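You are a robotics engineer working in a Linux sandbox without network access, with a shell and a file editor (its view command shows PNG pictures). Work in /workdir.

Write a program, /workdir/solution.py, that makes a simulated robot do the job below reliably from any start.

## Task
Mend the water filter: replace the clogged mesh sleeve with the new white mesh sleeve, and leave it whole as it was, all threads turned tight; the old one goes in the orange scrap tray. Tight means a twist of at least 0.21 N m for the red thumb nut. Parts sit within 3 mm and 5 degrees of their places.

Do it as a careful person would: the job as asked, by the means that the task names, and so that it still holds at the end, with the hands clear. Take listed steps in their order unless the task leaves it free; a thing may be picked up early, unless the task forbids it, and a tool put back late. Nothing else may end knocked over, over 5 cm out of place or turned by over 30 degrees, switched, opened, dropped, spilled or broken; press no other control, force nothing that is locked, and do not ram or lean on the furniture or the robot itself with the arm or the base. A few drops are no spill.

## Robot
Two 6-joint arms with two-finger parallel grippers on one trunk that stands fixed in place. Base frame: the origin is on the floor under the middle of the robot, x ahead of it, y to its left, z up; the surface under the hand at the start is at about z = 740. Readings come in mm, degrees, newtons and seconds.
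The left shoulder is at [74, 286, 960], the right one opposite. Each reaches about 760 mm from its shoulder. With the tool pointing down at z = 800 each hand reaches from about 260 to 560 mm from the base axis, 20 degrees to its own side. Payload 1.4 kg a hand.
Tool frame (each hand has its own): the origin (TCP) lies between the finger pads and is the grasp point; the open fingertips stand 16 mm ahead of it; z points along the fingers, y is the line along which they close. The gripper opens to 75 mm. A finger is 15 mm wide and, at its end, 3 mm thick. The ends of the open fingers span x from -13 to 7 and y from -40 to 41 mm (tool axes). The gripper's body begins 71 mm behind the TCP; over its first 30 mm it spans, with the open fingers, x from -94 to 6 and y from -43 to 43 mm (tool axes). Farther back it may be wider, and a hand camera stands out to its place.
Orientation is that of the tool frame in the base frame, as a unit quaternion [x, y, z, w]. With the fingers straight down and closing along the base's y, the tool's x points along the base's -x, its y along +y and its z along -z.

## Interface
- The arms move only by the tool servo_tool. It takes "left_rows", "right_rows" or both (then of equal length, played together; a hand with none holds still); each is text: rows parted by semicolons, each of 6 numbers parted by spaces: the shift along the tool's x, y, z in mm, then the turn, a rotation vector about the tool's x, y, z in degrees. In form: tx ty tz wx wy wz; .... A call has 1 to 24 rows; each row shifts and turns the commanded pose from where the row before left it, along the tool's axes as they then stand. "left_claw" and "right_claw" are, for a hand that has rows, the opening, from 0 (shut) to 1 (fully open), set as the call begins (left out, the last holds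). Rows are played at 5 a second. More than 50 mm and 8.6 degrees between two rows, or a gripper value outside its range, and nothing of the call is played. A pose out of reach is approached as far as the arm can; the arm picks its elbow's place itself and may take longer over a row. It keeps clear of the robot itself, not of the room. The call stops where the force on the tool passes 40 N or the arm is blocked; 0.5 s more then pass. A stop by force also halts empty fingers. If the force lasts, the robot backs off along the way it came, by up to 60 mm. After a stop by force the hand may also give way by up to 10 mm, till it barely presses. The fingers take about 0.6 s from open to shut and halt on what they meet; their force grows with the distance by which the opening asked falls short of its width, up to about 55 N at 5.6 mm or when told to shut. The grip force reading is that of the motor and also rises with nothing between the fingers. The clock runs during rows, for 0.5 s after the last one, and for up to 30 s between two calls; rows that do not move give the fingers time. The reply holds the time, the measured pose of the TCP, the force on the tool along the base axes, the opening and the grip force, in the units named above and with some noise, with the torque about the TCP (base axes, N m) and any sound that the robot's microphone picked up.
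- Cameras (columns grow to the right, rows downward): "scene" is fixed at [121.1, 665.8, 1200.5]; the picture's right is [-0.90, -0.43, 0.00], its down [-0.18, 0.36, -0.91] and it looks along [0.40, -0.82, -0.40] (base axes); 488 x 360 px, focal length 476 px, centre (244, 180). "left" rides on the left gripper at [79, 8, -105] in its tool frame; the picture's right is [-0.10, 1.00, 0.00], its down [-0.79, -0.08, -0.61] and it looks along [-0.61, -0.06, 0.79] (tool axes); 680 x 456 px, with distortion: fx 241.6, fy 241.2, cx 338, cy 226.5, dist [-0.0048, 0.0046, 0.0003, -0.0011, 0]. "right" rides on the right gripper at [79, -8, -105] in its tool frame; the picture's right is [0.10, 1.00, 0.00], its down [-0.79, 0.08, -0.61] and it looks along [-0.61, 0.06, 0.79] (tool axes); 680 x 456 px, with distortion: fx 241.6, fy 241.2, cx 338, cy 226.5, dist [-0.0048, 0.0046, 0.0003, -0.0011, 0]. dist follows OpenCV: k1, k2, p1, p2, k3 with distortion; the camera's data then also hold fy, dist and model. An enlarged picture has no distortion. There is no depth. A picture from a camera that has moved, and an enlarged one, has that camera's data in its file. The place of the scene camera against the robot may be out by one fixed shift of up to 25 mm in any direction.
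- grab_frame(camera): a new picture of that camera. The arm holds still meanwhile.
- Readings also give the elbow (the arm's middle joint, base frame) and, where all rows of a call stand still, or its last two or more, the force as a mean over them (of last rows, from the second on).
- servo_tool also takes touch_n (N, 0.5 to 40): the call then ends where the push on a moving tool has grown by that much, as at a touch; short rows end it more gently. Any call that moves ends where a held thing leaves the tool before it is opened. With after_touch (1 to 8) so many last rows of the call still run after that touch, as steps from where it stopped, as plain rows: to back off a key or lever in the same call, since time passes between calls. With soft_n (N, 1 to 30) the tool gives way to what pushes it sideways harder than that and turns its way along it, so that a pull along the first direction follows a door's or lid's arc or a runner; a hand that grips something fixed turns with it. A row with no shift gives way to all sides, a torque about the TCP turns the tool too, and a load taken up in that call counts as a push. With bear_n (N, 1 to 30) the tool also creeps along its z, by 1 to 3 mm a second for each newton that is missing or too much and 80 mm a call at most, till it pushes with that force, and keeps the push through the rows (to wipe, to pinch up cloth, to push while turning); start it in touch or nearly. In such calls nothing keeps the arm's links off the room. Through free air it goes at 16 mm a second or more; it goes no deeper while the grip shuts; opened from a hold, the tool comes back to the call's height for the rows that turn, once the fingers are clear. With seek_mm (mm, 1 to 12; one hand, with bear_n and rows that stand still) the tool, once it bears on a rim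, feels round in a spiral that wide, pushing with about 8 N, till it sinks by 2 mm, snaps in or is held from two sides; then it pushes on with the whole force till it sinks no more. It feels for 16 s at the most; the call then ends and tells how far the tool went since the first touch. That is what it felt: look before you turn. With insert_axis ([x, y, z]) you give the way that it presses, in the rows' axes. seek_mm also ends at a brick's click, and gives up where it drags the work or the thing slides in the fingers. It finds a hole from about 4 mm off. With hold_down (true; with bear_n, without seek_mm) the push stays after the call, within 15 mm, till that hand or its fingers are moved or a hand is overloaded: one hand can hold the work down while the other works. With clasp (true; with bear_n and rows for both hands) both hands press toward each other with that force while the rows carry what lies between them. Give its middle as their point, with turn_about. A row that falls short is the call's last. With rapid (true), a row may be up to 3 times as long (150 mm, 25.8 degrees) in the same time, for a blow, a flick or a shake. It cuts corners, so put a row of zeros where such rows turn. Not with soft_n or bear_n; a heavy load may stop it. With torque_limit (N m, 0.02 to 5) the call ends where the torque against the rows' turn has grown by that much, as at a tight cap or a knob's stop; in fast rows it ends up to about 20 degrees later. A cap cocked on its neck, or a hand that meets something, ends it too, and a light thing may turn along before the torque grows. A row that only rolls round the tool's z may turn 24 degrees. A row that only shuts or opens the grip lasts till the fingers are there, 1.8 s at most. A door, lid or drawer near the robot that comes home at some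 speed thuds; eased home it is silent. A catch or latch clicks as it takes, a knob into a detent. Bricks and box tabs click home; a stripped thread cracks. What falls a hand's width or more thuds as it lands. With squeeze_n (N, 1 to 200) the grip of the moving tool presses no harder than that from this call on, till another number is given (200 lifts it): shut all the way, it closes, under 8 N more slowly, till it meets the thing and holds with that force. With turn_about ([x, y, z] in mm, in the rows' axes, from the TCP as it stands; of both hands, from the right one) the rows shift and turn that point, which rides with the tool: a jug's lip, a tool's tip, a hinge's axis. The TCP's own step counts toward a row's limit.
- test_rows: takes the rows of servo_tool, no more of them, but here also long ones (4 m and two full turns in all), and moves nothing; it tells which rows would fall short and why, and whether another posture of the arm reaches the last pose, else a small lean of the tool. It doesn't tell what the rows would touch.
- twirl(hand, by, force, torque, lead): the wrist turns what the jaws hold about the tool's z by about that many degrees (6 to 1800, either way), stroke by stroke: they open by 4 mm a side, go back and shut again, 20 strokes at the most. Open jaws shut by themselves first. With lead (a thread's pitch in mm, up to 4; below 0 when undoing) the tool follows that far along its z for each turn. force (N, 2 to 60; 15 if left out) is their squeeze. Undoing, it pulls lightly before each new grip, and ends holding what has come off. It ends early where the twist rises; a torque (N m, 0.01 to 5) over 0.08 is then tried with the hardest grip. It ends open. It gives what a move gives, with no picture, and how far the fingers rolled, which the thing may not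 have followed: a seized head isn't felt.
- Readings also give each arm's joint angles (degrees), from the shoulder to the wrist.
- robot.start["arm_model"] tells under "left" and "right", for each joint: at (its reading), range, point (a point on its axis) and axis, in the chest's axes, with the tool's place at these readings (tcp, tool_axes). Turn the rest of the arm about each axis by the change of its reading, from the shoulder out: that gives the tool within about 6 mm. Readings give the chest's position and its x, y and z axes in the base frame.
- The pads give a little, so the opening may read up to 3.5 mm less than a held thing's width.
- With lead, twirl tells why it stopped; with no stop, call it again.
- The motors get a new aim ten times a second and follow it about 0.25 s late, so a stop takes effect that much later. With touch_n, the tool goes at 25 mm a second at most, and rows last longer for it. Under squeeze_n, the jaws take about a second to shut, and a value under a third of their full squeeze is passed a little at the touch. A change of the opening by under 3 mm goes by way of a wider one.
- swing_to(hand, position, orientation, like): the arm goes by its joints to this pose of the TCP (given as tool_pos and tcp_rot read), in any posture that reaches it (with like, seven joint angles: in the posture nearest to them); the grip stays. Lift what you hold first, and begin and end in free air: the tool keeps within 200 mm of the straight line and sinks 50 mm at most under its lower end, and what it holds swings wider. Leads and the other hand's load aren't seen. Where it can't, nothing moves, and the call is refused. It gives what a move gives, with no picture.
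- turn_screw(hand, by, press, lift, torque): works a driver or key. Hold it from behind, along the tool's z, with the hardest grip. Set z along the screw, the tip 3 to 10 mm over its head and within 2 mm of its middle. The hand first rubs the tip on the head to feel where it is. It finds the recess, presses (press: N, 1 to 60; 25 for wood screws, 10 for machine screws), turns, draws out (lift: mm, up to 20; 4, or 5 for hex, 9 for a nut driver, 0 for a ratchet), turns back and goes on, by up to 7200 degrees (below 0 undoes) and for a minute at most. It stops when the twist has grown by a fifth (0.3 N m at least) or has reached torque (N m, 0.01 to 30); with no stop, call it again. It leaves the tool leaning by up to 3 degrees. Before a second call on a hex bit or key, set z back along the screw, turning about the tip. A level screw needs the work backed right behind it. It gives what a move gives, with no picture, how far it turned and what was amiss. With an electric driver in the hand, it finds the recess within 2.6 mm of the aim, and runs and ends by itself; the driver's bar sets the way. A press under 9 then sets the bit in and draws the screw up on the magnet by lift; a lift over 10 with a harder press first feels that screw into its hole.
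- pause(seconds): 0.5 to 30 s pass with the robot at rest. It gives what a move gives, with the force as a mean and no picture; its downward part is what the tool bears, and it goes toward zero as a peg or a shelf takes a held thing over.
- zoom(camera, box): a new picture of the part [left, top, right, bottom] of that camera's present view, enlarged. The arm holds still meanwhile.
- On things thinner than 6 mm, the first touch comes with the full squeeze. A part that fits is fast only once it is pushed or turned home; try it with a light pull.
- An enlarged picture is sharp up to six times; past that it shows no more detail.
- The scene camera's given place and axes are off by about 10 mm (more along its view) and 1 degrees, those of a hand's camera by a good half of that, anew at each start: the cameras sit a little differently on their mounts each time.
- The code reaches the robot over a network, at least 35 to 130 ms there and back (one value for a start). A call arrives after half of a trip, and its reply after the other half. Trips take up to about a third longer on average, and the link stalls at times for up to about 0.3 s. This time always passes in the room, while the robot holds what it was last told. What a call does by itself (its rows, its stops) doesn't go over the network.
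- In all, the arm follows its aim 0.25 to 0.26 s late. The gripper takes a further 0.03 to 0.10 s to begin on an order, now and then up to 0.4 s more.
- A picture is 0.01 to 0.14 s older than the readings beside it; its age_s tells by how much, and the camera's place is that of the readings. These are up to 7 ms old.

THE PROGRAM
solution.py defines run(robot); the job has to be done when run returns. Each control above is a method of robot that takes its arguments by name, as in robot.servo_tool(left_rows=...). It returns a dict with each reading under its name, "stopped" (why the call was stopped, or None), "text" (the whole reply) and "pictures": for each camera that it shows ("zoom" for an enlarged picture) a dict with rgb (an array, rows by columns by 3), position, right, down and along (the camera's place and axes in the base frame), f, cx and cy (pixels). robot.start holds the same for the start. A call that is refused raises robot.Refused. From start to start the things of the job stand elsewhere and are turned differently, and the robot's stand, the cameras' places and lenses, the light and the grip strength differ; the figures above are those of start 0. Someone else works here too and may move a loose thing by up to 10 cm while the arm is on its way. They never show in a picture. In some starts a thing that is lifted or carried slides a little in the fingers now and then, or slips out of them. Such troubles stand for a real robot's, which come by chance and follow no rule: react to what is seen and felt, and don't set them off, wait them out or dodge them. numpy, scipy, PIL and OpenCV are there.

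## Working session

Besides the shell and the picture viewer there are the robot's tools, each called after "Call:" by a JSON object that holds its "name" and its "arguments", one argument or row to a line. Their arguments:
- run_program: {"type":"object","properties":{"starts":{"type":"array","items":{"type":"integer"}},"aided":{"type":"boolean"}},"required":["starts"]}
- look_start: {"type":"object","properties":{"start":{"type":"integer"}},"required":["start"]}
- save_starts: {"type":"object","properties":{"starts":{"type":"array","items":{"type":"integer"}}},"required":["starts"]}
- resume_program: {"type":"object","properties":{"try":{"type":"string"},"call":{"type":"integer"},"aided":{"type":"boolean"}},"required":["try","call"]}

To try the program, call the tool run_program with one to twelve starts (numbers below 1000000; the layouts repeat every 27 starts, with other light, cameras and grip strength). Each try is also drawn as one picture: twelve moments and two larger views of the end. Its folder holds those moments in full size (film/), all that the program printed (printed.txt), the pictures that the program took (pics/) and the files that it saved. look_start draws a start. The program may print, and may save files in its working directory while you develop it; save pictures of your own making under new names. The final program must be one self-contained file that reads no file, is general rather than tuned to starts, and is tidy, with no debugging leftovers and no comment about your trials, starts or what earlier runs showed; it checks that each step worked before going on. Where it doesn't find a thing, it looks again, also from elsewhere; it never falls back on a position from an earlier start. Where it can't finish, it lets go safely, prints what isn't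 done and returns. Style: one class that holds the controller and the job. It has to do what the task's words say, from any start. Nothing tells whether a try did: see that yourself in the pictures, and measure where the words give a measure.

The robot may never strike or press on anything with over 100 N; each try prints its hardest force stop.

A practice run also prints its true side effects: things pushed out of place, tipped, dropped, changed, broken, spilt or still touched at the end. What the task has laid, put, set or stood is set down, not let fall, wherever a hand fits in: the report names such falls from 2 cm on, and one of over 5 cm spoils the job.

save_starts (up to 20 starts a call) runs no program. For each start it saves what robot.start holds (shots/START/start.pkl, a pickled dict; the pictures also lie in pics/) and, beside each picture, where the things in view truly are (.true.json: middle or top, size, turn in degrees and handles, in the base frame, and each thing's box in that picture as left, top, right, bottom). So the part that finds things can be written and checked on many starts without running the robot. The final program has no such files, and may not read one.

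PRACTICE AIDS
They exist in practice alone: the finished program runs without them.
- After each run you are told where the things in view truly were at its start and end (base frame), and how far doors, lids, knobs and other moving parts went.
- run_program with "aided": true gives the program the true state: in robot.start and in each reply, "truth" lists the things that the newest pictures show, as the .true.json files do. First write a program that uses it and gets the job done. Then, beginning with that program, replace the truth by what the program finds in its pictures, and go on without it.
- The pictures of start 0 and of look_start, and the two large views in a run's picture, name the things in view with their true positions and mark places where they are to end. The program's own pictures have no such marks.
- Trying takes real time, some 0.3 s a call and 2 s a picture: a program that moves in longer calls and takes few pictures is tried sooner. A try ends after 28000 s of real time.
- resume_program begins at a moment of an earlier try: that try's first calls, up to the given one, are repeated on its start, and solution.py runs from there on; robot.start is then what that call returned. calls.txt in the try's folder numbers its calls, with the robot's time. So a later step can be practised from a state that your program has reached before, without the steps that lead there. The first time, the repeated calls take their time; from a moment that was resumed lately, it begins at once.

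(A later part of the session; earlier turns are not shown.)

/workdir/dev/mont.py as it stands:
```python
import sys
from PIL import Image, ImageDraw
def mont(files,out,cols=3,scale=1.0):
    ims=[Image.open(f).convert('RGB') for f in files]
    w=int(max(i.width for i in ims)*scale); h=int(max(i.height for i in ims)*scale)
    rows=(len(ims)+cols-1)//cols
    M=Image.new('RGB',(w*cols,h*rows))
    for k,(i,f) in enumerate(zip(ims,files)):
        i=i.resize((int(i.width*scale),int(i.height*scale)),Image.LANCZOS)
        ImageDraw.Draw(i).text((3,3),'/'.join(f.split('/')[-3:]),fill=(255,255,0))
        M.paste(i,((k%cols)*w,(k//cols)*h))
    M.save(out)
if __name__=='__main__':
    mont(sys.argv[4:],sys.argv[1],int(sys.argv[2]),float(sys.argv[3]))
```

```bash
cd /workdir; cat src/e_job.py
```

```text
    def sight_fingers(self, arm):
        """Measures how the camera sits on the hand from the outline of the fingers."""
        tips = np.array([[x, y, z] for x, z in ((6, 16), (6, -30), (-40, -25)) for y in (-1, 1)], float)
        view = self.look(arm, apply(self.tool(arm), tips * [1, arm.opening / 2 + 8, 1]), 14)
        fits = [fit_edges(view, lambda T: finger_edges(view, T), pose((0, 0, nearer)) @ inv(true_mount(arm, arm.errors)),
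                          DOUBT[12:], 15, 0.8) for nearer in (0, -9, 9)]
        fit = max(fits, key=lambda f: f.share)
        if fit.share > 0.7:
            self.learn(arm, fit, None)
        return fit.share > 0.7

    def place_of(self, thing):
        if thing.arm:
            return self.tool(thing.arm) @ thing.grasp
        return thing.T if thing.seat is None else self.filter @ pose(thing.seat)

    def bodies(self, without=()):
        """The filter's body and all parts whose places are known, as (solids, pose)."""
        return [(BODY, self.filter)] + [(t.solids, self.place_of(t)) for t in self.things.values()
                                        if t.name not in without and self.place_of(t) is not None]

    def fit_body(self, view, solids, T, sigma, slack, others=()):
        """Fits a body that is near the pose T to a picture; the result's place is its pose in the room."""
        back = inv(view.camera)
        others = [(body, back @ place) for body, place in others]
        fit = fit_edges(view, lambda guess: solid_edges(view, solids, guess, others), back @ T, sigma, slack)
        fit.place = view.camera @ fit.T
        return fit

    def assembly(self):
        """The solids of the filter with all that sits on it."""
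        return BODY + [s for t in self.things.values() if t.seat is not None for s in moved(t.solids, np.array(t.seat))]

    def fit_filter(self, arm, slack):
        solids = self.assembly()
        view = self.look(arm, apply(self.filter, corners_of(solids)), slack)
        others = [(t.solids, self.place_of(t)) for t in self.things.values() if t.arm]
        return self.fit_body(view, solids, self.filter, [slack] * 3 + [slack / 4] * 3, slack, others)

    def sight_filter(self, arm):
        """Measures anew where the filter stands; tells whether it was seen."""
        for slack in (6, 20):
            fit = self.fit_filter(arm, slack)
            if fit.share > 0.6:
                self.filter = upright(apply(fit.place, (0, 0, 60)) - [0, 0, 60], yaw_of(fit.place))
                return True
        return False

    def find_filter(self, arm):
        """Looks for two red nuts the right way apart, and tries the whole filter's outline there."""
        solids = self.assembly()
        for guess in likely_places(self.look(arm), WHOLE_MARKS, 17, count=3):
            view = self.look(arm, apply(guess, corners_of(solids)), 25)
            fit = self.fit_body(view, solids, guess, [25] * 3 + [6] * 3, 20)
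            if fit.share > 0.6 and lean_of(fit.place) < 12:
                if self.filter is None:
                    self.filter = upright(np.append(fit.place[:2, 3], TABLE), yaw_of(fit.place))
                self.learn(arm, fit, self.filter)
                return True
        return False

    def locate(self, arm, thing, guess, slack=8):
        """Measures a part that stands near the guess; tells whether it is there."""
        view = self.look(arm, apply(guess, corners_of(thing.solids)), slack + 6)
        sigma = [slack, slack, 2, 0.7, 0.7, 0.01 if thing.round else slack]
        fit = self.fit_body(view, thing.solids, guess, sigma, slack, self.bodies([thing.name]))
        if fit.share > 0.6:
            thing.T = upright(fit.place[:3, 3], yaw_of(fit.place))
        return fit.share > 0.6

    def spot(self, arm, thing, view):
        """Searches a wide picture for a part standing on the table, and checks the likely places closely."""
        for guess in likely_places(view, thing.marks):
            if distance_to(self.bodies([thing.name]), guess[None, :3, 3] + [0, 0, 5]) > 5 and self.locate(arm, thing, guess, 12):
                return True
        return False

    def measure_grasp(self, thing):
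        """Measures how a part sits in the fingers; tells whether it is still there."""
        arm = thing.arm
        view = self.look(arm, apply(self.place_of(thing), corners_of(thing.solids)), 12)
        fit = self.fit_body(view, thing.solids, self.place_of(thing), [3, 3, 4, 2, 2, 0.01 if thing.round else 3], 5)
        if fit.share > 0.55:
            thing.grasp = true_mount(arm, arm.errors) @ fit.T
        return fit.share > 0.55

    # ------------------------------------------------------------ planning

    def clearance(self, tool, opening, without=(), load=None):
        points = hand_points(opening) if load is None else np.vstack([hand_points(opening), load])
        return distance_to(self.bodies(without) + [(SLAB, np.eye(4))], apply(tool, points))

    def grasp_pose(self, thing, T, yaw, tilt):
        return hand_pose(T[:3, 3] + [0, 0, thing.grip], yaw, tilt) @ pose((0, 0, -thing.depth))

    def merit(self, arm, thing, tool, top):
        """How well the arm can work at this pose and rise from it to the height top; below 0 if it can't."""
        low = self.solve(arm, tool)
        if self.room(arm, low) < 2:
            return -1.0
        room = min(self.room(arm, low), self.room(arm, self.solve(arm, raised(tool, max(top - tool[2, 3], 20)), low)))
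        clear = min(self.clearance(raised(tool, z), thing.width + 16, [thing.name]) for z in (0, 25, 50))
        if room < 2 or clear < 3:
            return -1.0
        return min(room, 15) / 15 + min(clear, 20) / 20 - abs(low[5]) / 400

    def best_yaw(self, arm, thing, T, tilt, yaws=None):
        towards = T[:2, 3] - arm.points[0, :2]
        if yaws is None:
            yaws = np.arctan2(towards[1], towards[0]) / DEG + np.arange(-105, 106, 15)
        top = max(T[2, 3] + 60, TABLE + 110) + thing.grip
        return max((self.merit(arm, thing, self.grasp_pose(thing, T, yaw, tilt), top), yaw) for yaw in yaws)

    def free_places(self, thing, near):
        """Bare places on the table for a part, the nearest to this point first."""
        depth = cv2.distanceTransform(np.pad(self.bare, 1).astype(np.uint8), cv2.DIST_L2, 5)[1:-1, 1:-1]
        corners, bodies, places = corners_of(thing.solids)[:, :2], self.bodies([thing.name]), []
        for cell in np.argwhere(depth[::15, ::15] > thing.width / 2 + 10) * 15:
            for yaw in [0] if thing.round else (0, 45, 90, -45):
                T = upright((*(cell + AREA[0]), TABLE), yaw_of(self.filter) + yaw)
                foot = apply(T, np.column_stack([corners, np.full(len(corners), 3)]))
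                cells = np.clip(foot[:, :2] - AREA[0], 0, np.array(depth.shape) - 1).astype(int)
                gap = min(depth[tuple(cells.T)].min() + 15, distance_to(bodies, foot))
                if gap > 25:
                    places.append((np.linalg.norm(T[:2, 3] - near) + abs(yaw) - 4 * min(gap, 55), len(places), T))
        return [T for _, _, T in sorted(places)]

    # ------------------------------------------------------------ carrying

    def held(self, arm):
        return next((t for t in self.things.values() if t.arm is arm), None)

    def travel(self, arm, goal, **options):
        """Goes to the goal from above, no higher than the things on the way call for."""
        self.make_room(arm)
        thing = self.held(arm)
        load = apply(thing.grasp, corners_of(thing.solids)) if thing else None
        start, opening = self.tool(arm, arm.want), max(arm.opening, options.get("opening", 0))
        for height in np.arange(min(start[2, 3], goal[2, 3]), TABLE + 300, 15):
            ends = [self.solve(arm, raised(start, max(height - start[2, 3], 0)), arm.want),
                    self.solve(arm, raised(goal, max(height - goal[2, 3], 0)))]
            if min(self.room(arm, q) for q in ends) < -4:
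                break
            tools = [self.tool(arm, ends[0] + share * (ends[1] - ends[0])) for share in np.linspace(0, 1, 24)]
            lowest = min(apply(T, [[0, 0, 17]] if load is None else load)[:, 2].min() for T in tools)
            if lowest > TABLE + 18 and all(self.clearance(T, opening, [thing and thing.name], load) > 14 for T in tools):
                if height > start[2, 3] + 1:
                    self.glide(arm, tools[0], 25, rest=0)
                self.swing(arm, ends[1], **options)
                if height > goal[2, 3] + 1:
                    self.glide(arm, goal, 25)
                return
        raise RuntimeError("there is no clear way for the %s arm" % arm.hand)

    def make_room(self, arm):
        """Parks the other arm out of this one's way."""
        arm.parked = False
        for other in self.arms.values():
            if other is not arm and not other.parked:
                self.park(other)

    def park(self, arm):
        tool = self.tool(arm, arm.want)
        for height in (200, 170, 140):
            if tool[2, 3] < TABLE + height and self.room(arm, self.solve(arm, raised(tool, TABLE + height - tool[2, 3]), arm.want)) > -4:
                self.lift(arm, TABLE + height - tool[2, 3], 25, rest=0)
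                break
        self.swing(arm, self.solve(arm, hand_pose((270, HANDS[arm.hand] * 400, TABLE + 250), 0, 15)), rest=0)
        arm.parked = True

    def shut_on(self, arm, thing):
        """Shuts the fingers on a part; tells whether they hold something of its width."""
        self.grip(arm, 0)
        return self.holds(arm, thing)

    def holds(self, arm, thing):
        return -4.5 < arm.opening - thing.width < 2.5

    def take(self, arm, thing):
        thing.grasp, thing.arm, thing.seat = inv(self.tool(arm)) @ self.place_of(thing), arm, None

    def lower(self, arm, way, beyond=9.0):
        """Lowers the hand by this way and somewhat beyond; tells how far above the way's end it was stopped."""
        end = self.tool(arm)[2, 3] - way
        self.lift(arm, -way - beyond, 4)
        return self.tool(arm)[2, 3] - end

    def let_go(self, thing):
        arm = thing.arm
        self.glide(arm, raised(self.tool(arm), -2))
        place = self.place_of(thing)
        thing.T, thing.arm = upright(place[:3, 3], yaw_of(place)), None
        self.grip(arm, min(thing.width + 16, FULL_OPENING))
        self.lift(arm, 45)

    def set_down(self, thing, T):
        """Stands a held part at this place; the tool keeps its lean."""
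        arm = thing.arm
        self.travel(arm, raised(T, 25) @ inv(thing.grasp))
        self.measure_grasp(thing)
        self.glide(arm, raised(T, 8) @ inv(thing.grasp), 10)
        way = self.place_of(thing)[2, 3] - T[2, 3]
        for _ in range(3):
            if self.lower(arm, way) > -5:
                break
            way = 0
        self.let_go(thing)

    def put_aside(self, thing):
        arm, now = thing.arm, self.place_of(thing)
        tool = self.tool(arm)
        tilt, turn = 180 - lean_of(tool), yaw_of(tool) + 180 - yaw_of(now)
        for T in self.free_places(thing, now[:2, 3] - [110, 0])[:60]:
            yaws = None if thing.round else yaw_of(T) + turn + np.array([0, 180])
            merit, yaw = self.best_yaw(arm, thing, T, tilt, yaws)
            if merit > 1.3:
                return self.set_down(thing, upright(T[:3, 3], yaw - turn))
        raise RuntimeError("there is no free place for the " + thing.name)

    # ------------------------------------------------------------ the nuts

    def stroke_range(self, arm, nut, stud):
        """The widest run of yaws over which the arm can turn a nut on this stud."""
        towards = stud[:2, 3] - arm.points[0, :2]
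        yaws = np.arctan2(towards[1], towards[0]) / DEG + np.arange(-120, 121, 5)
        best, run, q = [], [], None
        for yaw in yaws:
            tool = self.grasp_pose(nut, stud, yaw, NUT_TILT)
            q = self.solve(arm, tool, q)
            high = None if q is None else self.solve(arm, raised(tool, 25), q)
            run = run + [yaw] if min(self.room(arm, q), self.room(arm, high)) > 3 else []
            best = max(best, run, key=len)
        return (best[0], best[-1]) if best else (0, 0)

    def stroke(self, arm, nut, T, yaws, climb, opening):
        """Sets the fingers, then turns the hand about the nut's axis between two yaws, rising by climb."""
        count = int(abs(yaws[1] - yaws[0]) / 20) + 2
        even = np.arange(1, count + 1) / count
        path = [arm.want]
        for share in (even + np.sin(even * np.pi / 2) ** 2) / 2:
            tool = self.grasp_pose(nut, raised(T, share * climb), yaws[0] + share * (yaws[1] - yaws[0]), NUT_TILT)
            path.append(self.solve(arm, tool, path[-1]))
        return self.follow(arm, path, rest=0, opening=opening, rapid=True)

    def nut_plan(self, nut, stud):
        spans = [(self.stroke_range(arm, nut, stud), arm) for arm in self.arms.values()]
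        return max(spans, key=lambda s: min(s[0][1] - s[0][0], 200) - np.linalg.norm(stud[:2, 3] - s[1].points[0, :2]) / 10)

    def unscrew(self, nut):
        (low, high), arm = self.nut_plan(nut, self.place_of(nut))
        loose, climb = nut.width + 8, PITCH * (high - low) / 360
        self.travel(arm, raised(self.grasp_pose(nut, self.place_of(nut), low, NUT_TILT), 55), opening=loose)
        if not self.sight_filter(arm):
            raise RuntimeError("the filter is not where it was")
        stud = self.place_of(nut)
        self.aim(arm, self.grasp_pose(nut, raised(stud, 18), low, NUT_TILT), tolerance=1.5)
        self.glide(arm, self.grasp_pose(nut, stud, low, NUT_TILT), 6)
        for rise in np.arange(0, 14, climb):
            T = raised(stud, rise)
            if not self.stroke(arm, nut, T, (low, high), climb, 0) or not self.holds(arm, nut):
                raise RuntimeError("the fingers missed the " + nut.name)
            T = raised(T, climb)
            if rise + climb > 5.5:
                before = self.tool(arm)[2, 3]
                self.lift(arm, 11, rest=0)
                if self.tool(arm)[2, 3] > before + 5:
                    nut.seat, nut.T = None, raised(T, self.tool(arm)[2, 3] - before)
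                    self.take(arm, nut)
                    self.lift(arm, 22, 8)
                    return
                self.glide(arm, self.grasp_pose(nut, T, high, NUT_TILT), rest=0)
            self.stroke(arm, nut, T, (high, low), 0, loose)
        raise RuntimeError("the %s does not come off" % nut.name)

    # ------------------------------------------------------------ the job

    def get_bearings(self, arm):
        """Calibrates the arm on its fingers and on the filter, and looks over the table."""
        side = HANDS[arm.hand]
        self.make_room(arm)
        for x, y, yaw in ((250, 170, 0), (270, 120, -50), (260, 220, 40)):
            self.swing(arm, self.vantage(arm, (x, side * y, TABLE + 210), side * yaw), opening=30)
            seen = self.sight_fingers(arm)
            self.grip(arm, FULL_OPENING)
            if self.sight_fingers(arm) and seen:
                break
        if not arm.sightings:
            raise RuntimeError("the %s camera does not show its fingers" % arm.hand)
        for x, y, yaw in ((390, 40, -20), (330, -20, -50), (420, 90, 20), (400, -20, -70), (320, 100, 0)):
            q = self.vantage(arm, (x, side * y, TABLE + 210), side * yaw)
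            if q is not None and self.swing(arm, q) and self.find_filter(arm):
                break
        else:
            raise RuntimeError("the filter was not found")
        for x, y, z, yaw in ((0, 50, 175, 50), (10, 50, 160, -80), (-40, 70, 150, -20)):
            q = self.vantage(arm, apply(self.filter, (x, side * y, z)), side * yaw, 12)
            if q is not None:
                self.swing(arm, q, opening=FULL_OPENING)
                fit = self.fit_filter(arm, 15)
                if fit.share > 0.6:
                    self.learn(arm, fit, self.filter)
        for x, y, yaw in ((380, 60, 0), (270, 130, 0)):
            self.swing(arm, self.vantage(arm, (x, side * y, TABLE + 235), side * yaw))
            view = self.look(arm)
            self.bare |= bare_table(view)
            if self.things["new sleeve"].T is None:
                self.spot(arm, self.things["new sleeve"], view)
```

```bash
cd /workdir; cat solution.py dev/harness.py dev/build.sh dev/lg.py dev/dims.py
```

```text
import sys,traceback; sys.path.insert(0,'/workdir/dev')
from harness import *
def run(robot):
    j=begin(robot)
    try: go(j)
    except Exception: traceback.print_exc(file=sys.stdout)
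    finally: finish(j)
def go(j):
    for a in j.arms.values(): j.get_bearings(a);print(a.hand,a.errors,len(a.sightings));j.show(a)
    j.anchor(a);j.show(a,'anchored');j.lift(a,-30);j.show(a)
    print(j.filter[:3,3],yaw_of(j.filter),j.things['new sleeve'].T)
    cv2.imwrite('bare.png',j.bare.astype('uint8')*255);j.mark('cal')
    for n in('right nut','left nut'):
        t=j.things[n];j.unscrew(t);print(n,t.arm.hand,j.filter[:3,3],yaw_of(j.filter));j.mark(n[0]+'off');assert j.measure_grasp(t);j.put_aside(t);print(t.T[:3,3]);j.mark(n[0])
    t=j.things['cover'];T=j.place_of(t)
    (m,yaw),tilt,a=max(((j.best_yaw(a,t,T,tilt,yaw_of(T)+np.arange(-30,31,15)),tilt,a) for a in j.arms.values() for tilt in(10,20)),key=lambda x:x[0][0]-x[1]/100)
    print(m,yaw,tilt,a.hand)
    g=j.grasp_pose(t,T,yaw,tilt);j.travel(a,raised(g,65),opening=75);assert j.sight_filter(a);g=j.grasp_pose(t,j.place_of(t),yaw,tilt);j.aim(a,raised(g,38),tolerance=2);j.glide(a,g,8);j.show(a)
    assert j.shut_on(a,t);j.show(a);j.take(a,t);j.mark('cov')
    for k in range(4): j.lift(a,18,5);j.show(a);j.look(a,apply(j.filter,corners_of(j.assembly())));assert a.force[2]>-12
    assert j.measure_grasp(t);j.put_aside(t);j.mark('open')
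    F=j.filter;side=HANDS[a.hand];j.lift(a,110)
    for x,y,z,yaw,tilt in((-20,0,170,0,10),(10,0,165,-60,15),(10,30,165,50,15),(-70,0,150,0,25),(40,0,150,-20,15)):
        q=j.vantage(a,apply(F,(x,side*y,z)),side*yaw,tilt)
        if q is not None: j.swing(a,q);j.look(a,apply(F,corners_of(BODY+[tube('red',25,0,110)])),5)
    j.mark('seen')
import pickle, sys, os, time, numpy as np, cv2
import job
from job import *
np.set_printoptions(linewidth=200,suppress=True,precision=2)
class Proxy:
    def __init__(s,r,n=0): s.r=r;s.n=n;s.start=r.start;s.Refused=r.Refused;s.truth=r.start.get('truth');s.log=[];s.last=r.start
    def __getattr__(s,name):
        f=getattr(s.r,name)
        def call(**kw):
            s.n+=1;out=f(**kw)
            if name in('zoom','grab_frame'): s.truth=out.get('truth')
            if 'left_tool_pos' in out: s.last=out
            s.log.append((s.n,name,kw,{k:v for k,v in out.items() if k!='pictures'}))
            if out.get('stopped'): print('  #%d STOPPED'%s.n,out['stopped'])
            for l in out.get('text','').split('\n'):
                if any(w in l for w in('sound','heard','thud','click','crack')): print('  #%d'%s.n,l)
            return out
        return call
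    def things(s,*names):
        t=s.truth
        if isinstance(t,dict): t=t.get('things',[])
        return [(x['name'],x.get('centre'),x.get('yaw'),x.get('tilt')) for x in t or [] if not names or any(n in x['name'] for n in names)]
PX=[None]
def draw(view,fit):
    im=view.rgb.copy()
    if hasattr(view,'hidden'):
        c,_=cv2.findContours(view.hidden,cv2.RETR_LIST,cv2.CHAIN_APPROX_SIMPLE);cv2.drawContours(im,c,-1,(90,90,200),1)
    if hasattr(fit,'edges'):
        for u,g,sg in zip(fit.edges.pixels,fit.good,fit.edges.signed):
            cv2.circle(im,tuple((u*16).astype(int)),16,((0,255,0) if sg else (0,255,255)) if g else (255,0,255),-1,cv2.LINE_AA,4)
    cv2.putText(im,'%.2f'%fit.share,(5,450),0,.6,(255,255,0),2)
    return im
_fit=job.fit_edges;CNT={}
def fit_logged(view,*a,**k):
    fit=_fit(view,*a,**k)
    if PX[0] is not None:
        n=getattr(view,'n',PX[0].n);CNT[n]=CNT.get(n,0)+1
        cv2.imwrite('fit_%03d_%d.jpg'%(n,CNT[n]),draw(view,fit)[...,::-1])
    return fit
job.fit_edges=fit_edges=fit_logged
class Dev(Job):
    def look(s,arm,*a,**k):
        v=Job.look(s,arm,*a,**k);v.n=s.robot.n
        pickle.dump(dict(hand=arm.hand,f=v.f,centre=v.centre,opening=v.opening,camera=v.camera,q=arm.q,sense=arm.sense,errors=arm.errors,mount=true_mount(arm,arm.errors),filter=s.filter,truth=s.robot.truth),open('view_%03d.pkl'%v.n,'wb'));cv2.imwrite('view_%03d.png'%v.n,v.rgb[...,::-1])
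        return v
    def mark(s,name):
        print('MARK',name,'call',s.robot.n,'t',s.robot.last['time'])
        pickle.dump((s.robot.n,{k:v for k,v in vars(s).items() if k!='robot'}),open('mark_%s.pkl'%name,'wb'))
    def show(s,arm,tag=''):
        T=s.tool(arm);off=unstep(inv(forward(arm,arm.want))@forward(arm,arm.q));W=s.tool(arm,arm.want)
        print('#%d'%s.robot.n,tag,arm.hand,'tcp',T[:3,3],'off',T[:3,3]-W[:3,3],off[3:],'lag',arm.order-arm.q,'F',arm.force,'M',arm.moment,'op',arm.opening,s.robot.last[arm.hand+'_finger_force'])
def begin(robot,cls=Dev,resume=None):
    p=PX[0]=Proxy(robot)
    if resume is None: return cls(p)
    p.n,state=pickle.load(open('/workdir/runs/%s/mark_%s.pkl'%resume,'rb'))
    j=cls.__new__(cls);vars(j).update(state);j.robot=p;return j
def finish(j): pickle.dump(j.robot.log,open('log.pkl','wb'))
def load_view(run,n):
    import glob
    d=pickle.load(open('/workdir/runs/%s/view_%03d.pkl'%(run,n),'rb'));v=Bag(**d)
    v.rgb=cv2.imread('/workdir/runs/%s/view_%03d.png'%(run,n))[...,::-1].copy()
    v.smooth=cv2.GaussianBlur(v.rgb.astype('f'),(0,0),.7);v.size=np.array(v.rgb.shape[1::-1]);v.hidden=finger_mask(v,inv(v.mount));v.n=n
    return v
def tile(ims,out='/workdir/dev/m.png',cols=3,scale=1):
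    h=max(i.shape[0] for i in ims);w=max(i.shape[1] for i in ims);rows=(len(ims)+cols-1)//cols
    M=np.zeros((h*rows,w*cols,3),'uint8')
    for k,i in enumerate(ims): M[(k//cols)*h:(k//cols)*h+i.shape[0],(k%cols)*w:(k%cols)*w+i.shape[1]]=i
    cv2.imwrite(out,cv2.resize(M,None,fx=scale,fy=scale,interpolation=cv2.INTER_AREA)[...,::-1])
cd /workdir/src; cat a_geom.py b_vision.py c_model.py d_ctrl.py $(ls e_*.py 2>/dev/null) > /workdir/dev/job.py
import pickle,sys,numpy as np
from job import *
np.set_printoptions(linewidth=220,suppress=True,precision=1)
run=sys.argv[1];a,b=int(sys.argv[2]),int(sys.argv[3])
for n,name,kw,r in pickle.load(open('/workdir/runs/%s/log.pkl'%run,'rb')):
    if not a<=n<=b: continue
    if name!='servo_tool': print(n,name);continue
    h='left' if 'left_rows' in kw else 'right'
    T=from_quaternion(r[h+'_tool_pos'],r[h+'_tcp_rot'])
    print(n,h[0],'t%.1f'%r['time'],'rows',kw[h+'_rows'].count(';')+1,{k:(round(v,2) if isinstance(v,float) else v) for k,v in kw.items() if 'rows' not in k},T[:3,3],'yaw%.0f'%wrap(yaw_of(T)+180),'roll',r[h+'_joint angles'][6],'F',r[h+'_force'],'M',r[h+'_moment'],'op',r[h+'_opening'],r[h+'_finger_force'],r['stopped'] or '')
from harness import *
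from scipy.spatial import cKDTree
def adjust(views,D,free,iters=4,slack=3):
    """views: list of Bag(v,T,model,others,sigma)"""
    D=dict(D)
    for it in range(iters):
        A=np.eye(len(free))*0.05;b=np.zeros(len(free));sh=[]
        for w in views:
            v=w.v;sol=w.model(D);sig=getattr(w,'sigma',[8,8,8,3,3,3])
            f=fit_edges(v,lambda T:solid_edges(v,sol,T,getattr(w,'others',())),w.T,sig,slack if it else 8);w.fit=f;sh.append(f.share)
            if f.share<0.3: continue
            w.T=T=f.T;e=f.edges;eye=inv(T)[:3,3]
            dist,strength=match_edges(v,e,5);found=e.pixels+e.normals*dist[:,None]
            Q=apply(T,e.points);res=((found-project(v,Q))*e.normals).sum(1)
            pull=np.column_stack([e.normals,-(e.normals*Q[:,:2]).sum(1)/Q[:,2]]);pull=(pull*v.f/Q[:,2:])@T[:3,:3]
            J=np.hstack([pull,np.cross(e.points,pull)*DEG])
            base=[outline(s,eye,0.3) for s in sol];trees=[cKDTree(o[:,:3]) if len(o) else None for o in base]
            K=np.zeros((len(res),len(free)))
            for k,name in enumerate(free):
                for i,s in enumerate(w.model({**D,name:D[name]+1e-4})):
                    m=e.owner==i
                    if not m.any(): continue
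                    o=outline(s,eye,0.3)
                    if len(o)!=len(base[i]): o=outline(w.model({**D,name:D[name]-1e-4})[i],eye,0.3);sg=-1
                    else: sg=1
                    if len(o)!=len(base[i]): continue
                    idx=trees[i].query(e.points[m])[1];K[m,k]=sg*((o-base[i])[idx,:3]*pull[m]).sum(1)/1e-4
            wt=np.clip(strength/.15,0,1)*(strength>.03)*np.where(e.signed,1,.4)/(1+(res/2)**2)**2/4
            H=J.T@(J*wt[:,None])+np.diag(1/np.square(sig));C=J.T@(K*wt[:,None]);G=C.T@np.linalg.inv(H)
            A+=K.T@(K*wt[:,None])-G@C;b+=K.T@(wt*res)-G@(J.T@(wt*res))
        x=np.linalg.solve(A,b)
        for k,d in zip(free,x): D[k]=round(float(D[k]+d),2)
        print(np.round(sh,2),D)
    print(dict(zip(free,np.sqrt(np.diag(np.linalg.inv(A))).round(2).tolist())))
    return D
```

```bash
cd /workdir; cat dev/d1.py dev/d2.py dev/d3.py; ls runs; ls runs/013_start1 | head -120; python3 dev/mont.py dev/m.png 3 0.9 runs/013_start1/view_15[0-9].png runs/013_start5/view_15[0-3].png
```

```text
from dims import *
COLOURS['tan']=(-0.2,0.25,0.6)
def model(D):
    g=Bag(**D)
    s=[block('steel',(-g.px,-g.py,0),(g.px,g.py,g.pz)),tube('brass',g.rb,g.pz,g.zb,bore=g.bore,edges='tbsi'),block("brass", (-62, -14, 18), (-25, 14, 46), edges=False),block("brass", (25, -14, 18), (62, 14, 46), edges=False)]
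    for y in(-70,70): s+=[tube('brass',g.rp,g.pz,g.zp,at=(0,y)),tube('white',g.rs,g.zp,g.zs,at=(0,y),edges='ts')]
    s+=[tube('grime',g.rm,16,g.z1,edges='s'),tube('tan',g.rr,g.z1,g.z2,edges='bs'),tube('blue',g.rh,g.z2,g.z3,bore=g.hb,edges='tbsi')]
    return s
D=dict(px=54.5,py=94.5,pz=10,rb=35.9,zb=55,bore=26,rp=11.9,zp=56,rs=3.5,zs=82,rm=21.5,rr=22.5,z1=80,z2=88,z3=104,rh=23,hb=15)
V=[]
for run,ns in(('013_start1',(151,153,156,158,160)),('013_start14',(148,150,153,155,157)),('013_start5',(149,151,154,156,158))):
    for n in ns:
        try: v=load_view(run,n)
        except Exception: continue
        V.append(Bag(v=v,T=inv(v.camera)@v.filter,model=model))
D=adjust(V,D,[k for k in D if k!='pz'],6)
tile([draw(w.v,w.fit) for w in V[:6]],cols=2)
from dims import *
import glob,re
COLOURS['tan']=(-0.2,0.25,0.6)
def body(g):
    s=[block('steel',(-g.px,-g.py,0),(g.px,g.py,12)),tube('brass',g.rb,12,g.zb,bore=g.bore,edges='tbsi'),block("brass", (-62, -14, 18), (-25, 14, 46), edges=False),block("brass", (25, -14, 18), (62, 14, 46), edges=False)]
    for y in(-70,70): s+=[tube('brass',g.rp,12,g.zp,at=(0,y)),tube('white',4,g.zp,g.zs,at=(0,y),edges='s')]
    return s
def opened(D):
    g=Bag(**D);return body(g)+[tube('grime',g.rm,16,g.z1,edges='s'),tube('tan',g.rr,g.z1,g.z2,edges='bs'),tube('blue',g.rh,g.z2,g.z3,bore=g.hb,edges='tbsi')]
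def cover(D):
    g=Bag(**D);return [tube('black',g.rc,g.c0,g.c1),block('black',(-g.bx,-g.by,g.b0),(g.bx,g.by,g.b1))]
def nut(D,y=0):
    g=Bag(**D);return [tube('red',g.rn,g.n1,g.n2,bore=g.nb,edges='tbsi',at=(0,y)),tube('red',g.rk,g.b1,g.n1,edges='bs',at=(0,y))]
def closed(D): return body(Bag(**D))+cover(D)+nut(D,70)+nut(D,-70)
D=dict(px=54.4,py=93.3,rb=35.9,zb=54.6,bore=26.1,rp=11.85,zp=54.5,zs=81,rm=22,rr=22.9,z1=78.2,z2=88.2,z3=101.5,rh=22.2,hb=14,rc=29.4,c0=55.5,c1=109,bx=13.9,by=84.9,b0=55.5,b1=64,rn=14.65,n1=71.3,n2=82,nb=4,rk=10)
V=[]
for run,ns in(('013_start1',(151,153,156,158,160)),('013_start14',(148,150,153,155,157)),('013_start5',(149,151,154,156,158))):
    for n in ns:
        v=load_view(run,n);V.append(Bag(v=v,T=inv(v.camera)@v.filter,model=opened))
k=len(V)
for run,ns in(('013_start1',(10,13,15,32,35,37,45,86)),('013_start14',range(8,46)),('013_start16',range(8,46))):
    for n in ns:
        if not os.path.exists('/workdir/runs/%s/fit_%03d_1.jpg'%(run,n)) or os.path.exists('/workdir/runs/%s/fit_%03d_2.jpg'%(run,n)): continue
        v=load_view(run,n)
        if v.filter is None: continue
        sol=closed(D);f=fit_edges(v,lambda T:solid_edges(v,sol,T),inv(v.camera)@v.filter,[15,15,15,4,4,4],15)
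        if f.share>.6: V.append(Bag(v=v,T=f.T,model=closed))
print(k,len(V))
D=adjust(V,D,[k for k in D if k!='zs'],8)
tile([draw(w.v,w.fit) for w in V[k:k+6]],cols=2)
from dims import *
import glob
def model(D):
    g=Bag(**D);return [tube("white",g.r,g.z2,72,bore=g.b,edges="tsi"),tube("mesh",g.rm,g.z1,g.z2,bore=g.b+1,edges=""),tube("white",g.r0,g.z0,g.z1,bore=g.b,edges="bs")]
D=dict(r=22.9,r0=22.9,b=19,rm=22,z0=0,z1=10,z2=62)
V=[]
for run in('013_start1','013_start5','013_start14','013_start16','012_start1','012_start16'):
    st=pickle.load(open('/workdir/runs/%s/mark_cal.pkl'%run,'rb'))[1];S=st['things']['new sleeve'].T
    for f in sorted(glob.glob('/workdir/runs/%s/view_0[0-4]*.pkl'%run)):
        v=load_view(run,int(f[-7:-4]))
        if v.filter is None or v.n<13: continue
        p=project(v,apply(inv(v.camera)@S,corners_of(model(D))))
        if (p>0).all() and (p<v.size).all() and np.ptp(p[:,0])>110:
            sol=model(D);ft=fit_edges(v,lambda T:solid_edges(v,sol,T),inv(v.camera)@S,[8,8,8,1,1,.01],8)
            print(run,v.n,ft.share)
            if ft.share>.4: V.append(Bag(v=v,T=ft.T,model=model,sigma=[8,8,8,.3,.3,.01]))
D=adjust(V,D,['b','z0','r0'],5)
def crop(w):
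    im=draw(w.v,w.fit);p=w.fit.edges.pixels;c=(p.min(0)+p.max(0))/2;h=np.ptp(p,axis=0).max()/2+15
    return cv2.resize(cv2.getRectSubPix(im,(int(2*h),int(2*h)),tuple(map(float,c))),(450,450),interpolation=cv2.INTER_CUBIC)
tile([crop(w) for w in V[:9]],cols=3)
001_start0
004_start1
005_start16
006_start18
007_start14
007_start16
008_start14
009_start14
010_start14
011_start14
012_start1
012_start14
012_start16
012_start5
013_start1
013_start14
013_start16
013_start5
bare.png
calls.txt
film
film.png
fit_003_1.jpg
fit_003_2.jpg
fit_003_3.jpg
fit_005_1.jpg
fit_005_2.jpg
fit_005_3.jpg
fit_008_1.jpg
fit_010_1.jpg
fit_013_1.jpg
fit_015_1.jpg
fit_018_1.jpg
fit_023_1.jpg
fit_023_2.jpg
fit_023_3.jpg
fit_025_1.jpg
fit_025_2.jpg
fit_025_3.jpg
fit_028_1.jpg
fit_029_1.jpg
fit_030_1.jpg
fit_032_1.jpg
fit_035_1.jpg
fit_037_1.jpg
fit_045_1.jpg
fit_073_1.jpg
fit_076_1.jpg
fit_086_1.jpg
fit_114_1.jpg
fit_118_1.jpg
fit_126_1.jpg
fit_138_1.jpg
fit_142_1.jpg
log.pkl
mark_cal.pkl
mark_cov.pkl
mark_l.pkl
mark_loff.pkl
mark_open.pkl
mark_r.pkl
mark_roff.pkl
mark_seen.pkl
pics
printed.txt
solution.py
view_003.pkl
view_003.png
view_005.pkl
view_005.png
view_007.pkl
view_007.png
view_008.pkl
view_008.png
view_010.pkl
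view_010.png
view_013.pkl
view_013.png
view_015.pkl
view_015.png
view_017.pkl
view_017.png
view_018.pkl
view_018.png
view_020.pkl
view_020.png
view_023.pkl
view_023.png
view_025.pkl
view_025.png
view_027.pkl
view_027.png
view_028.pkl
view_028.png
view_029.pkl
view_029.png
view_030.pkl
view_030.png
view_032.pkl
view_032.png
view_035.pkl
view_035.png
view_037.pkl
view_037.png
view_039.pkl
view_039.png
view_041.pkl
view_041.png
view_045.pkl
view_045.png
view_073.pkl
view_073.png
view_076.pkl
view_076.png
view_086.pkl
view_086.png
view_114.pkl
view_114.png
view_118.pkl
view_118.png
view_126.pkl
view_126.png
view_131.pkl
view_131.png
view_133.pkl
view_133.png
view_135.pkl
view_135.png
view_137.pkl
view_137.png
view_138.pkl
view_138.png
view_142.pkl
view_142.png
view_151.pkl
view_151.png
view_153.pkl
view_153.png
```

View /workdir/dev/m.png

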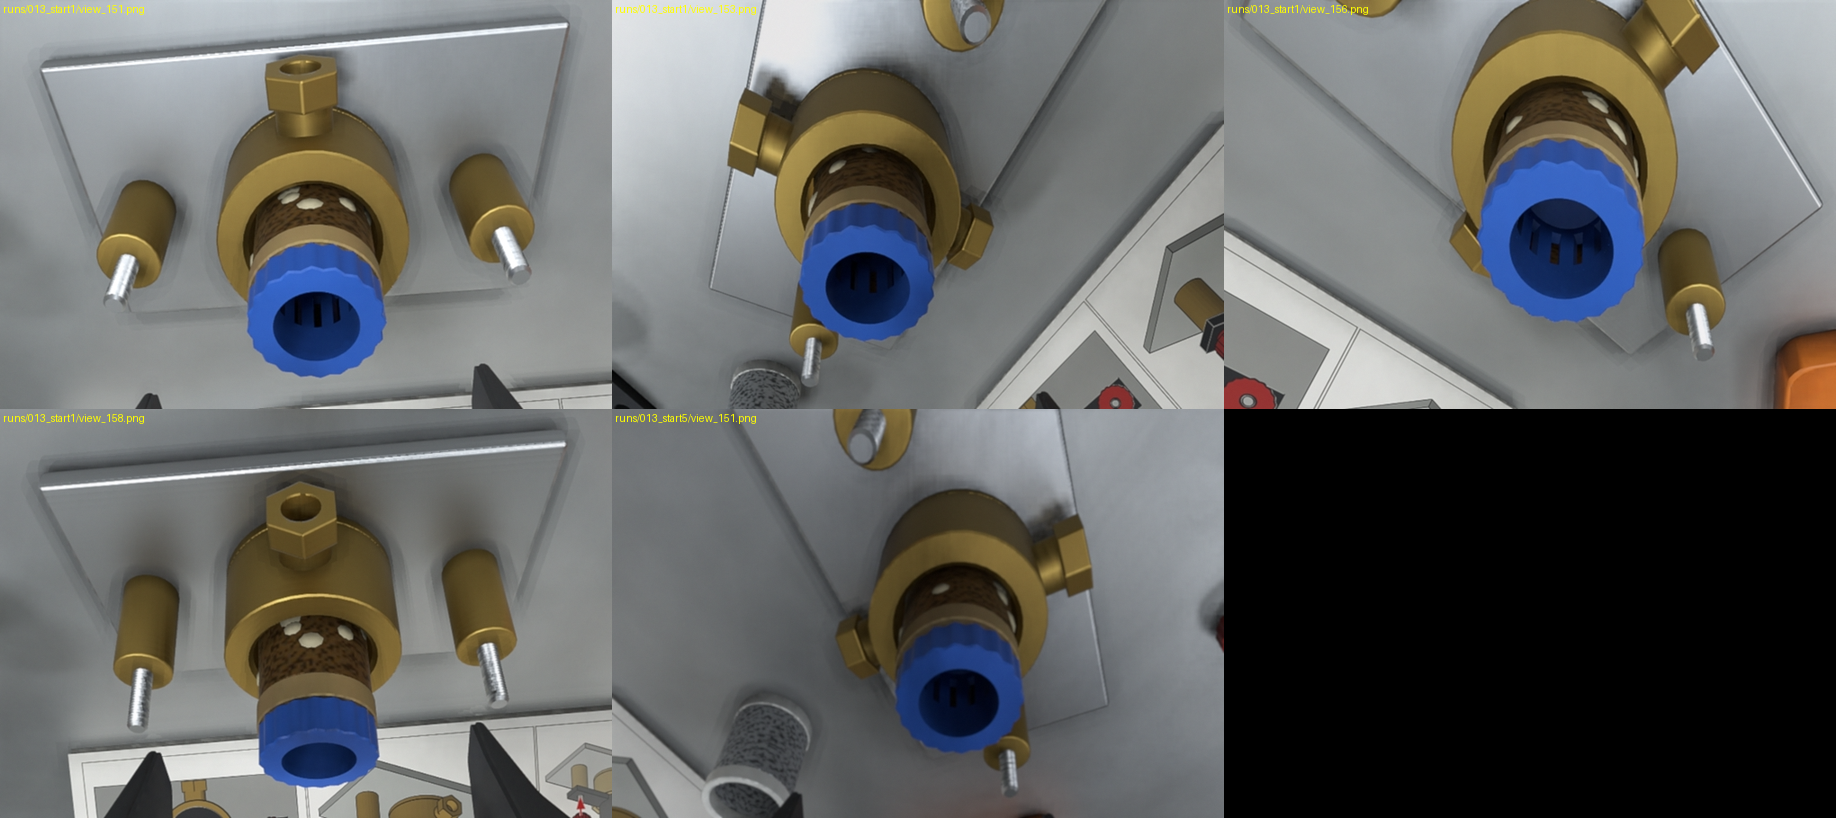

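View /workdir/runs/013_start1/film.png

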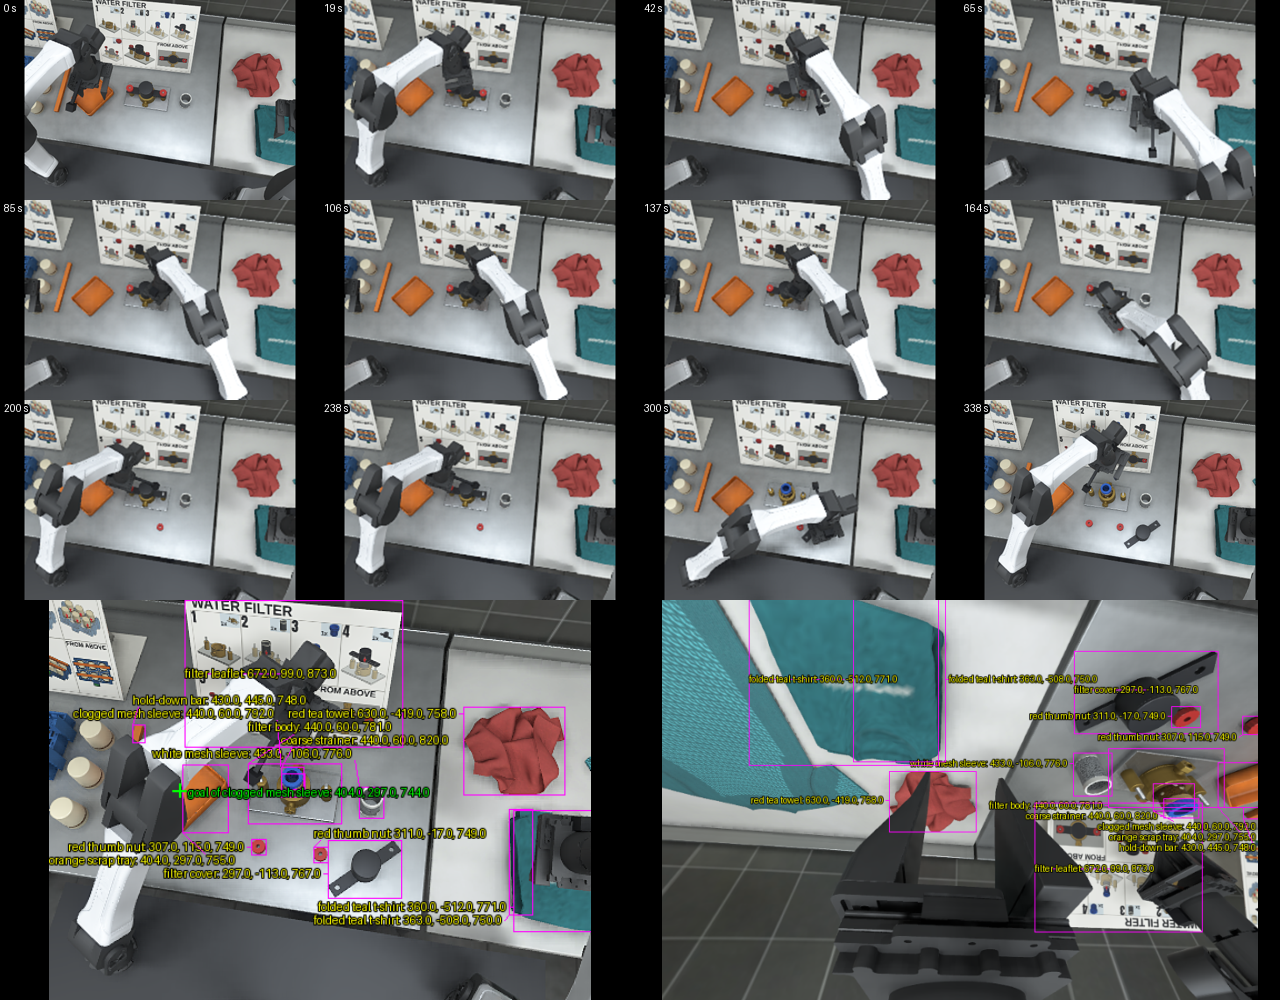

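```bash
cd /workdir; cat runs/013_start1/printed.txt | cut -c1-250; cat dev/lay.py; cd dev; python3 lay.py | head -40
```

```text
left [ 18.91 -14.93   0.84   0.02   0.09  -1.4    0.2    0.04   0.56   2.53   0.4    1.67  -0.04  -0.91   4.17  -0.02  -0.7    0.34] 6
#20  left tcp [268.97 128.21 976.95] off [-1.03 -1.79  1.95] [ 0.18 -0.17 -0.13] lag [-0.11 -0.74  0.63 -0.67 -0.46 -0.02] F [ 2.7 -0.2  1.5] M [ 0.02  0.03 -0.01] op 74.9 0.1
right [  1.16 -11.47   5.45  -0.37   0.26  -1.44  -1.14   0.5    0.55  -0.49  -0.78  -1.47  -0.13  -3.08  -0.88  -0.25   0.05  -0.35] 6
#41  right tcp [ 271.57 -130.73  976.52] off [ 1.57 -0.83  1.52] [-0.05 -0.45 -0.25] lag [-0.13 -0.77  0.59 -0.45 -0.71 -0.1 ] F [1.6 1.  1.5] M [-0.02  0.   -0.02] op 74.7 0.0
#42 anchored right tcp [ 271.48 -130.53  976.52] off [ 1.48 -0.63  1.52] [-0.05 -0.45 -0.25] lag [-0.17 -0.78  0.6  -0.45 -0.71 -0.14] F [1.1 1.8 0.4] M [-0.03  0.   -0.01] op 74.7 0.0
#43  right tcp [ 271.41 -130.25  943.66] off [ 1.37 -0.29 -1.34] [ 0.29  0.13 -0.25] lag [-0.13  0.42  0.66 -0.48 -0.66 -0.03] F [ 0.6 -0.4  0.6] M [-0.04 -0.02  0.  ] op 74.7 0.1
[446.86  43.77 740.  ] -1.8885989597845565 [[   1.      0.      0.    432.74]
 [  -0.      1.      0.   -125.3 ]
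 [   0.      0.      1.    740.35]
 [   0.      0.      0.      1.  ]]
MARK cal call 43 t 64.9
right nut right [445.31  42.4  738.82] -2.137986421194217
MARK roff call 72 t 149.0
[312.75 -29.5  744.23]
MARK r call 81 t 163.7
left nut left [445.31  42.56 739.4 ] -1.7522785953908628
MARK loff call 113 t 257.1
[313.44 102.68 743.71]
MARK l call 123 t 274.1
1.9967045805923884 -31.752278595390862 10 left
#128  left tcp [447.38  43.13 834.79] off [ 0.33 -1.13 -0.25] [ 0.35  0.19 -0.06] lag [-0.24  0.54  1.02 -0.87  0.38 -0.52] F [ 0.6 -0.1  1.5] M [-0.02  0.03  0.  ] op 74.6 0.1
#129  left tcp [447.28  43.84 833.3 ] off [ 0.23 -0.43 -1.74] [ 0.24  0.22 -0.05] lag [-0.21  0.51  0.72 -0.57  0.28 -0.49] F [ 1.1 -1.2  3.5] M [-0.01  0.1   0.  ] op 57.6 51.2
MARK cov call 129 t 284.6
#130  left tcp [446.75  44.56 850.54] off [-0.3  0.3 -2.5] [ 0.22  0.58 -0.05] lag [-0.17 -1.59 -0.43  0.51  0.28 -0.44] F [ 0.  -0.4 -1.5] M [-0.02 -0.04  0.  ] op 57.6 50.6
#132  left tcp [446.22  44.89 868.25] off [-1.02  0.34 -2.79] [0.16 0.72 0.07] lag [-0.25 -1.59 -0.51  0.44  0.19 -0.39] F [ 1.3 -0.1 -1.6] M [-0.03 -0.02 -0.01] op 57.6 51.1
#134  left tcp [446.81  44.94 887.  ] off [-0.35  0.51 -2.04] [ 0.11  0.61 -0.04] lag [-0.18 -1.54 -0.42  0.42  0.16 -0.43] F [-0.5  0.  -2.1] M [-0.06  0.   -0.01] op 57.6 50.8
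#136  left tcp [447.97  43.99 904.87] off [ 0.81 -0.44 -2.17] [0.23 0.58 0.06] lag [-0.15 -1.9   0.16  0.23  0.29 -0.3 ] F [-0.3  0.  -1.7] M [-0.01 -0.02  0.01] op 57.6 50.8
MARK open call 147 t 310.6
MARK seen call 160 t 337.6
import pickle, numpy as np, cv2
from scipy.spatial.transform import Rotation as Rot
np.set_printoptions(linewidth=200,suppress=True,precision=2)
tiles=[]
for s in range(27):
    d=pickle.load(open(f'shots/{s}/start.pkl','rb'))
    for h in ('left','right'):
        p=d['pictures'][h];R=Rot.from_quat(d[h+'_tcp_rot'])
        print(s,h,R.inv().apply(p['position']-d[h+'_tool_pos']).round(0),R.inv().apply(p['along']),R.inv().apply(p['right']),end=' | ')
    print()
    p=d['pictures']['scene']
    xs=np.arange(750,100,-2.);ys=np.arange(450,-350,-2.)
    X,Y=np.meshgrid(xs,ys,indexing='ij');P=np.stack([X,Y,X*0+745],-1)-p['position']
    z=P@p['along'];u=p['f']*(P@p['right'])/z+p['cx'];v=p['f']*(P@p['down'])/z+p['cy']
    t=cv2.remap(p['rgb'],u.astype('f'),v.astype('f'),cv2.INTER_LINEAR).copy()
    for x in range(200,700,100): cv2.line(t,(0,(750-x)//2),(400,(750-x)//2),(0,255,0),1)
    for y in range(-300,500,100): cv2.line(t,((450-y)//2,0),((450-y)//2,400),(0,255,0) if y else (255,255,0),1)
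    cv2.putText(t,str(s),(5,20),0,0.7,(255,255,0),2)
    tiles.append(t)
tiles+= [tiles[0]*0]*3
cv2.imwrite('dev/m.png',np.vstack([np.hstack(tiles[i*5:i*5+5]) for i in range(6)])[...,::-1])Traceback (most recent call last):
  File "/workdir/dev/lay.py", line 6, in <module>
    d=pickle.load(open(f'shots/{s}/start.pkl','rb'))
                  ~~~~^^^^^^^^^^^^^^^^^^^^^^^^^^^^^
FileNotFoundError: [Errno 2] No such file or directory: 'shots/0/start.pkl'
```

```bash
cd /workdir; python3 dev/lay.py >/dev/null; python3 - <<'E'
import json,glob,pickle
for s in (0,1,2,3):
    for f in sorted(glob.glob(f'/workdir/shots/{s}/**/*.true.json',recursive=True))[:3]:
        d=json.load(open(f)); print(f, str(d)[:300])
E
ls dev/*.pkl dev/*.json 2>/dev/null; ls
```

```text
dev/cal1.pkl
dev
pics
runs
shots
solution.py
src
src_v1
start0
```

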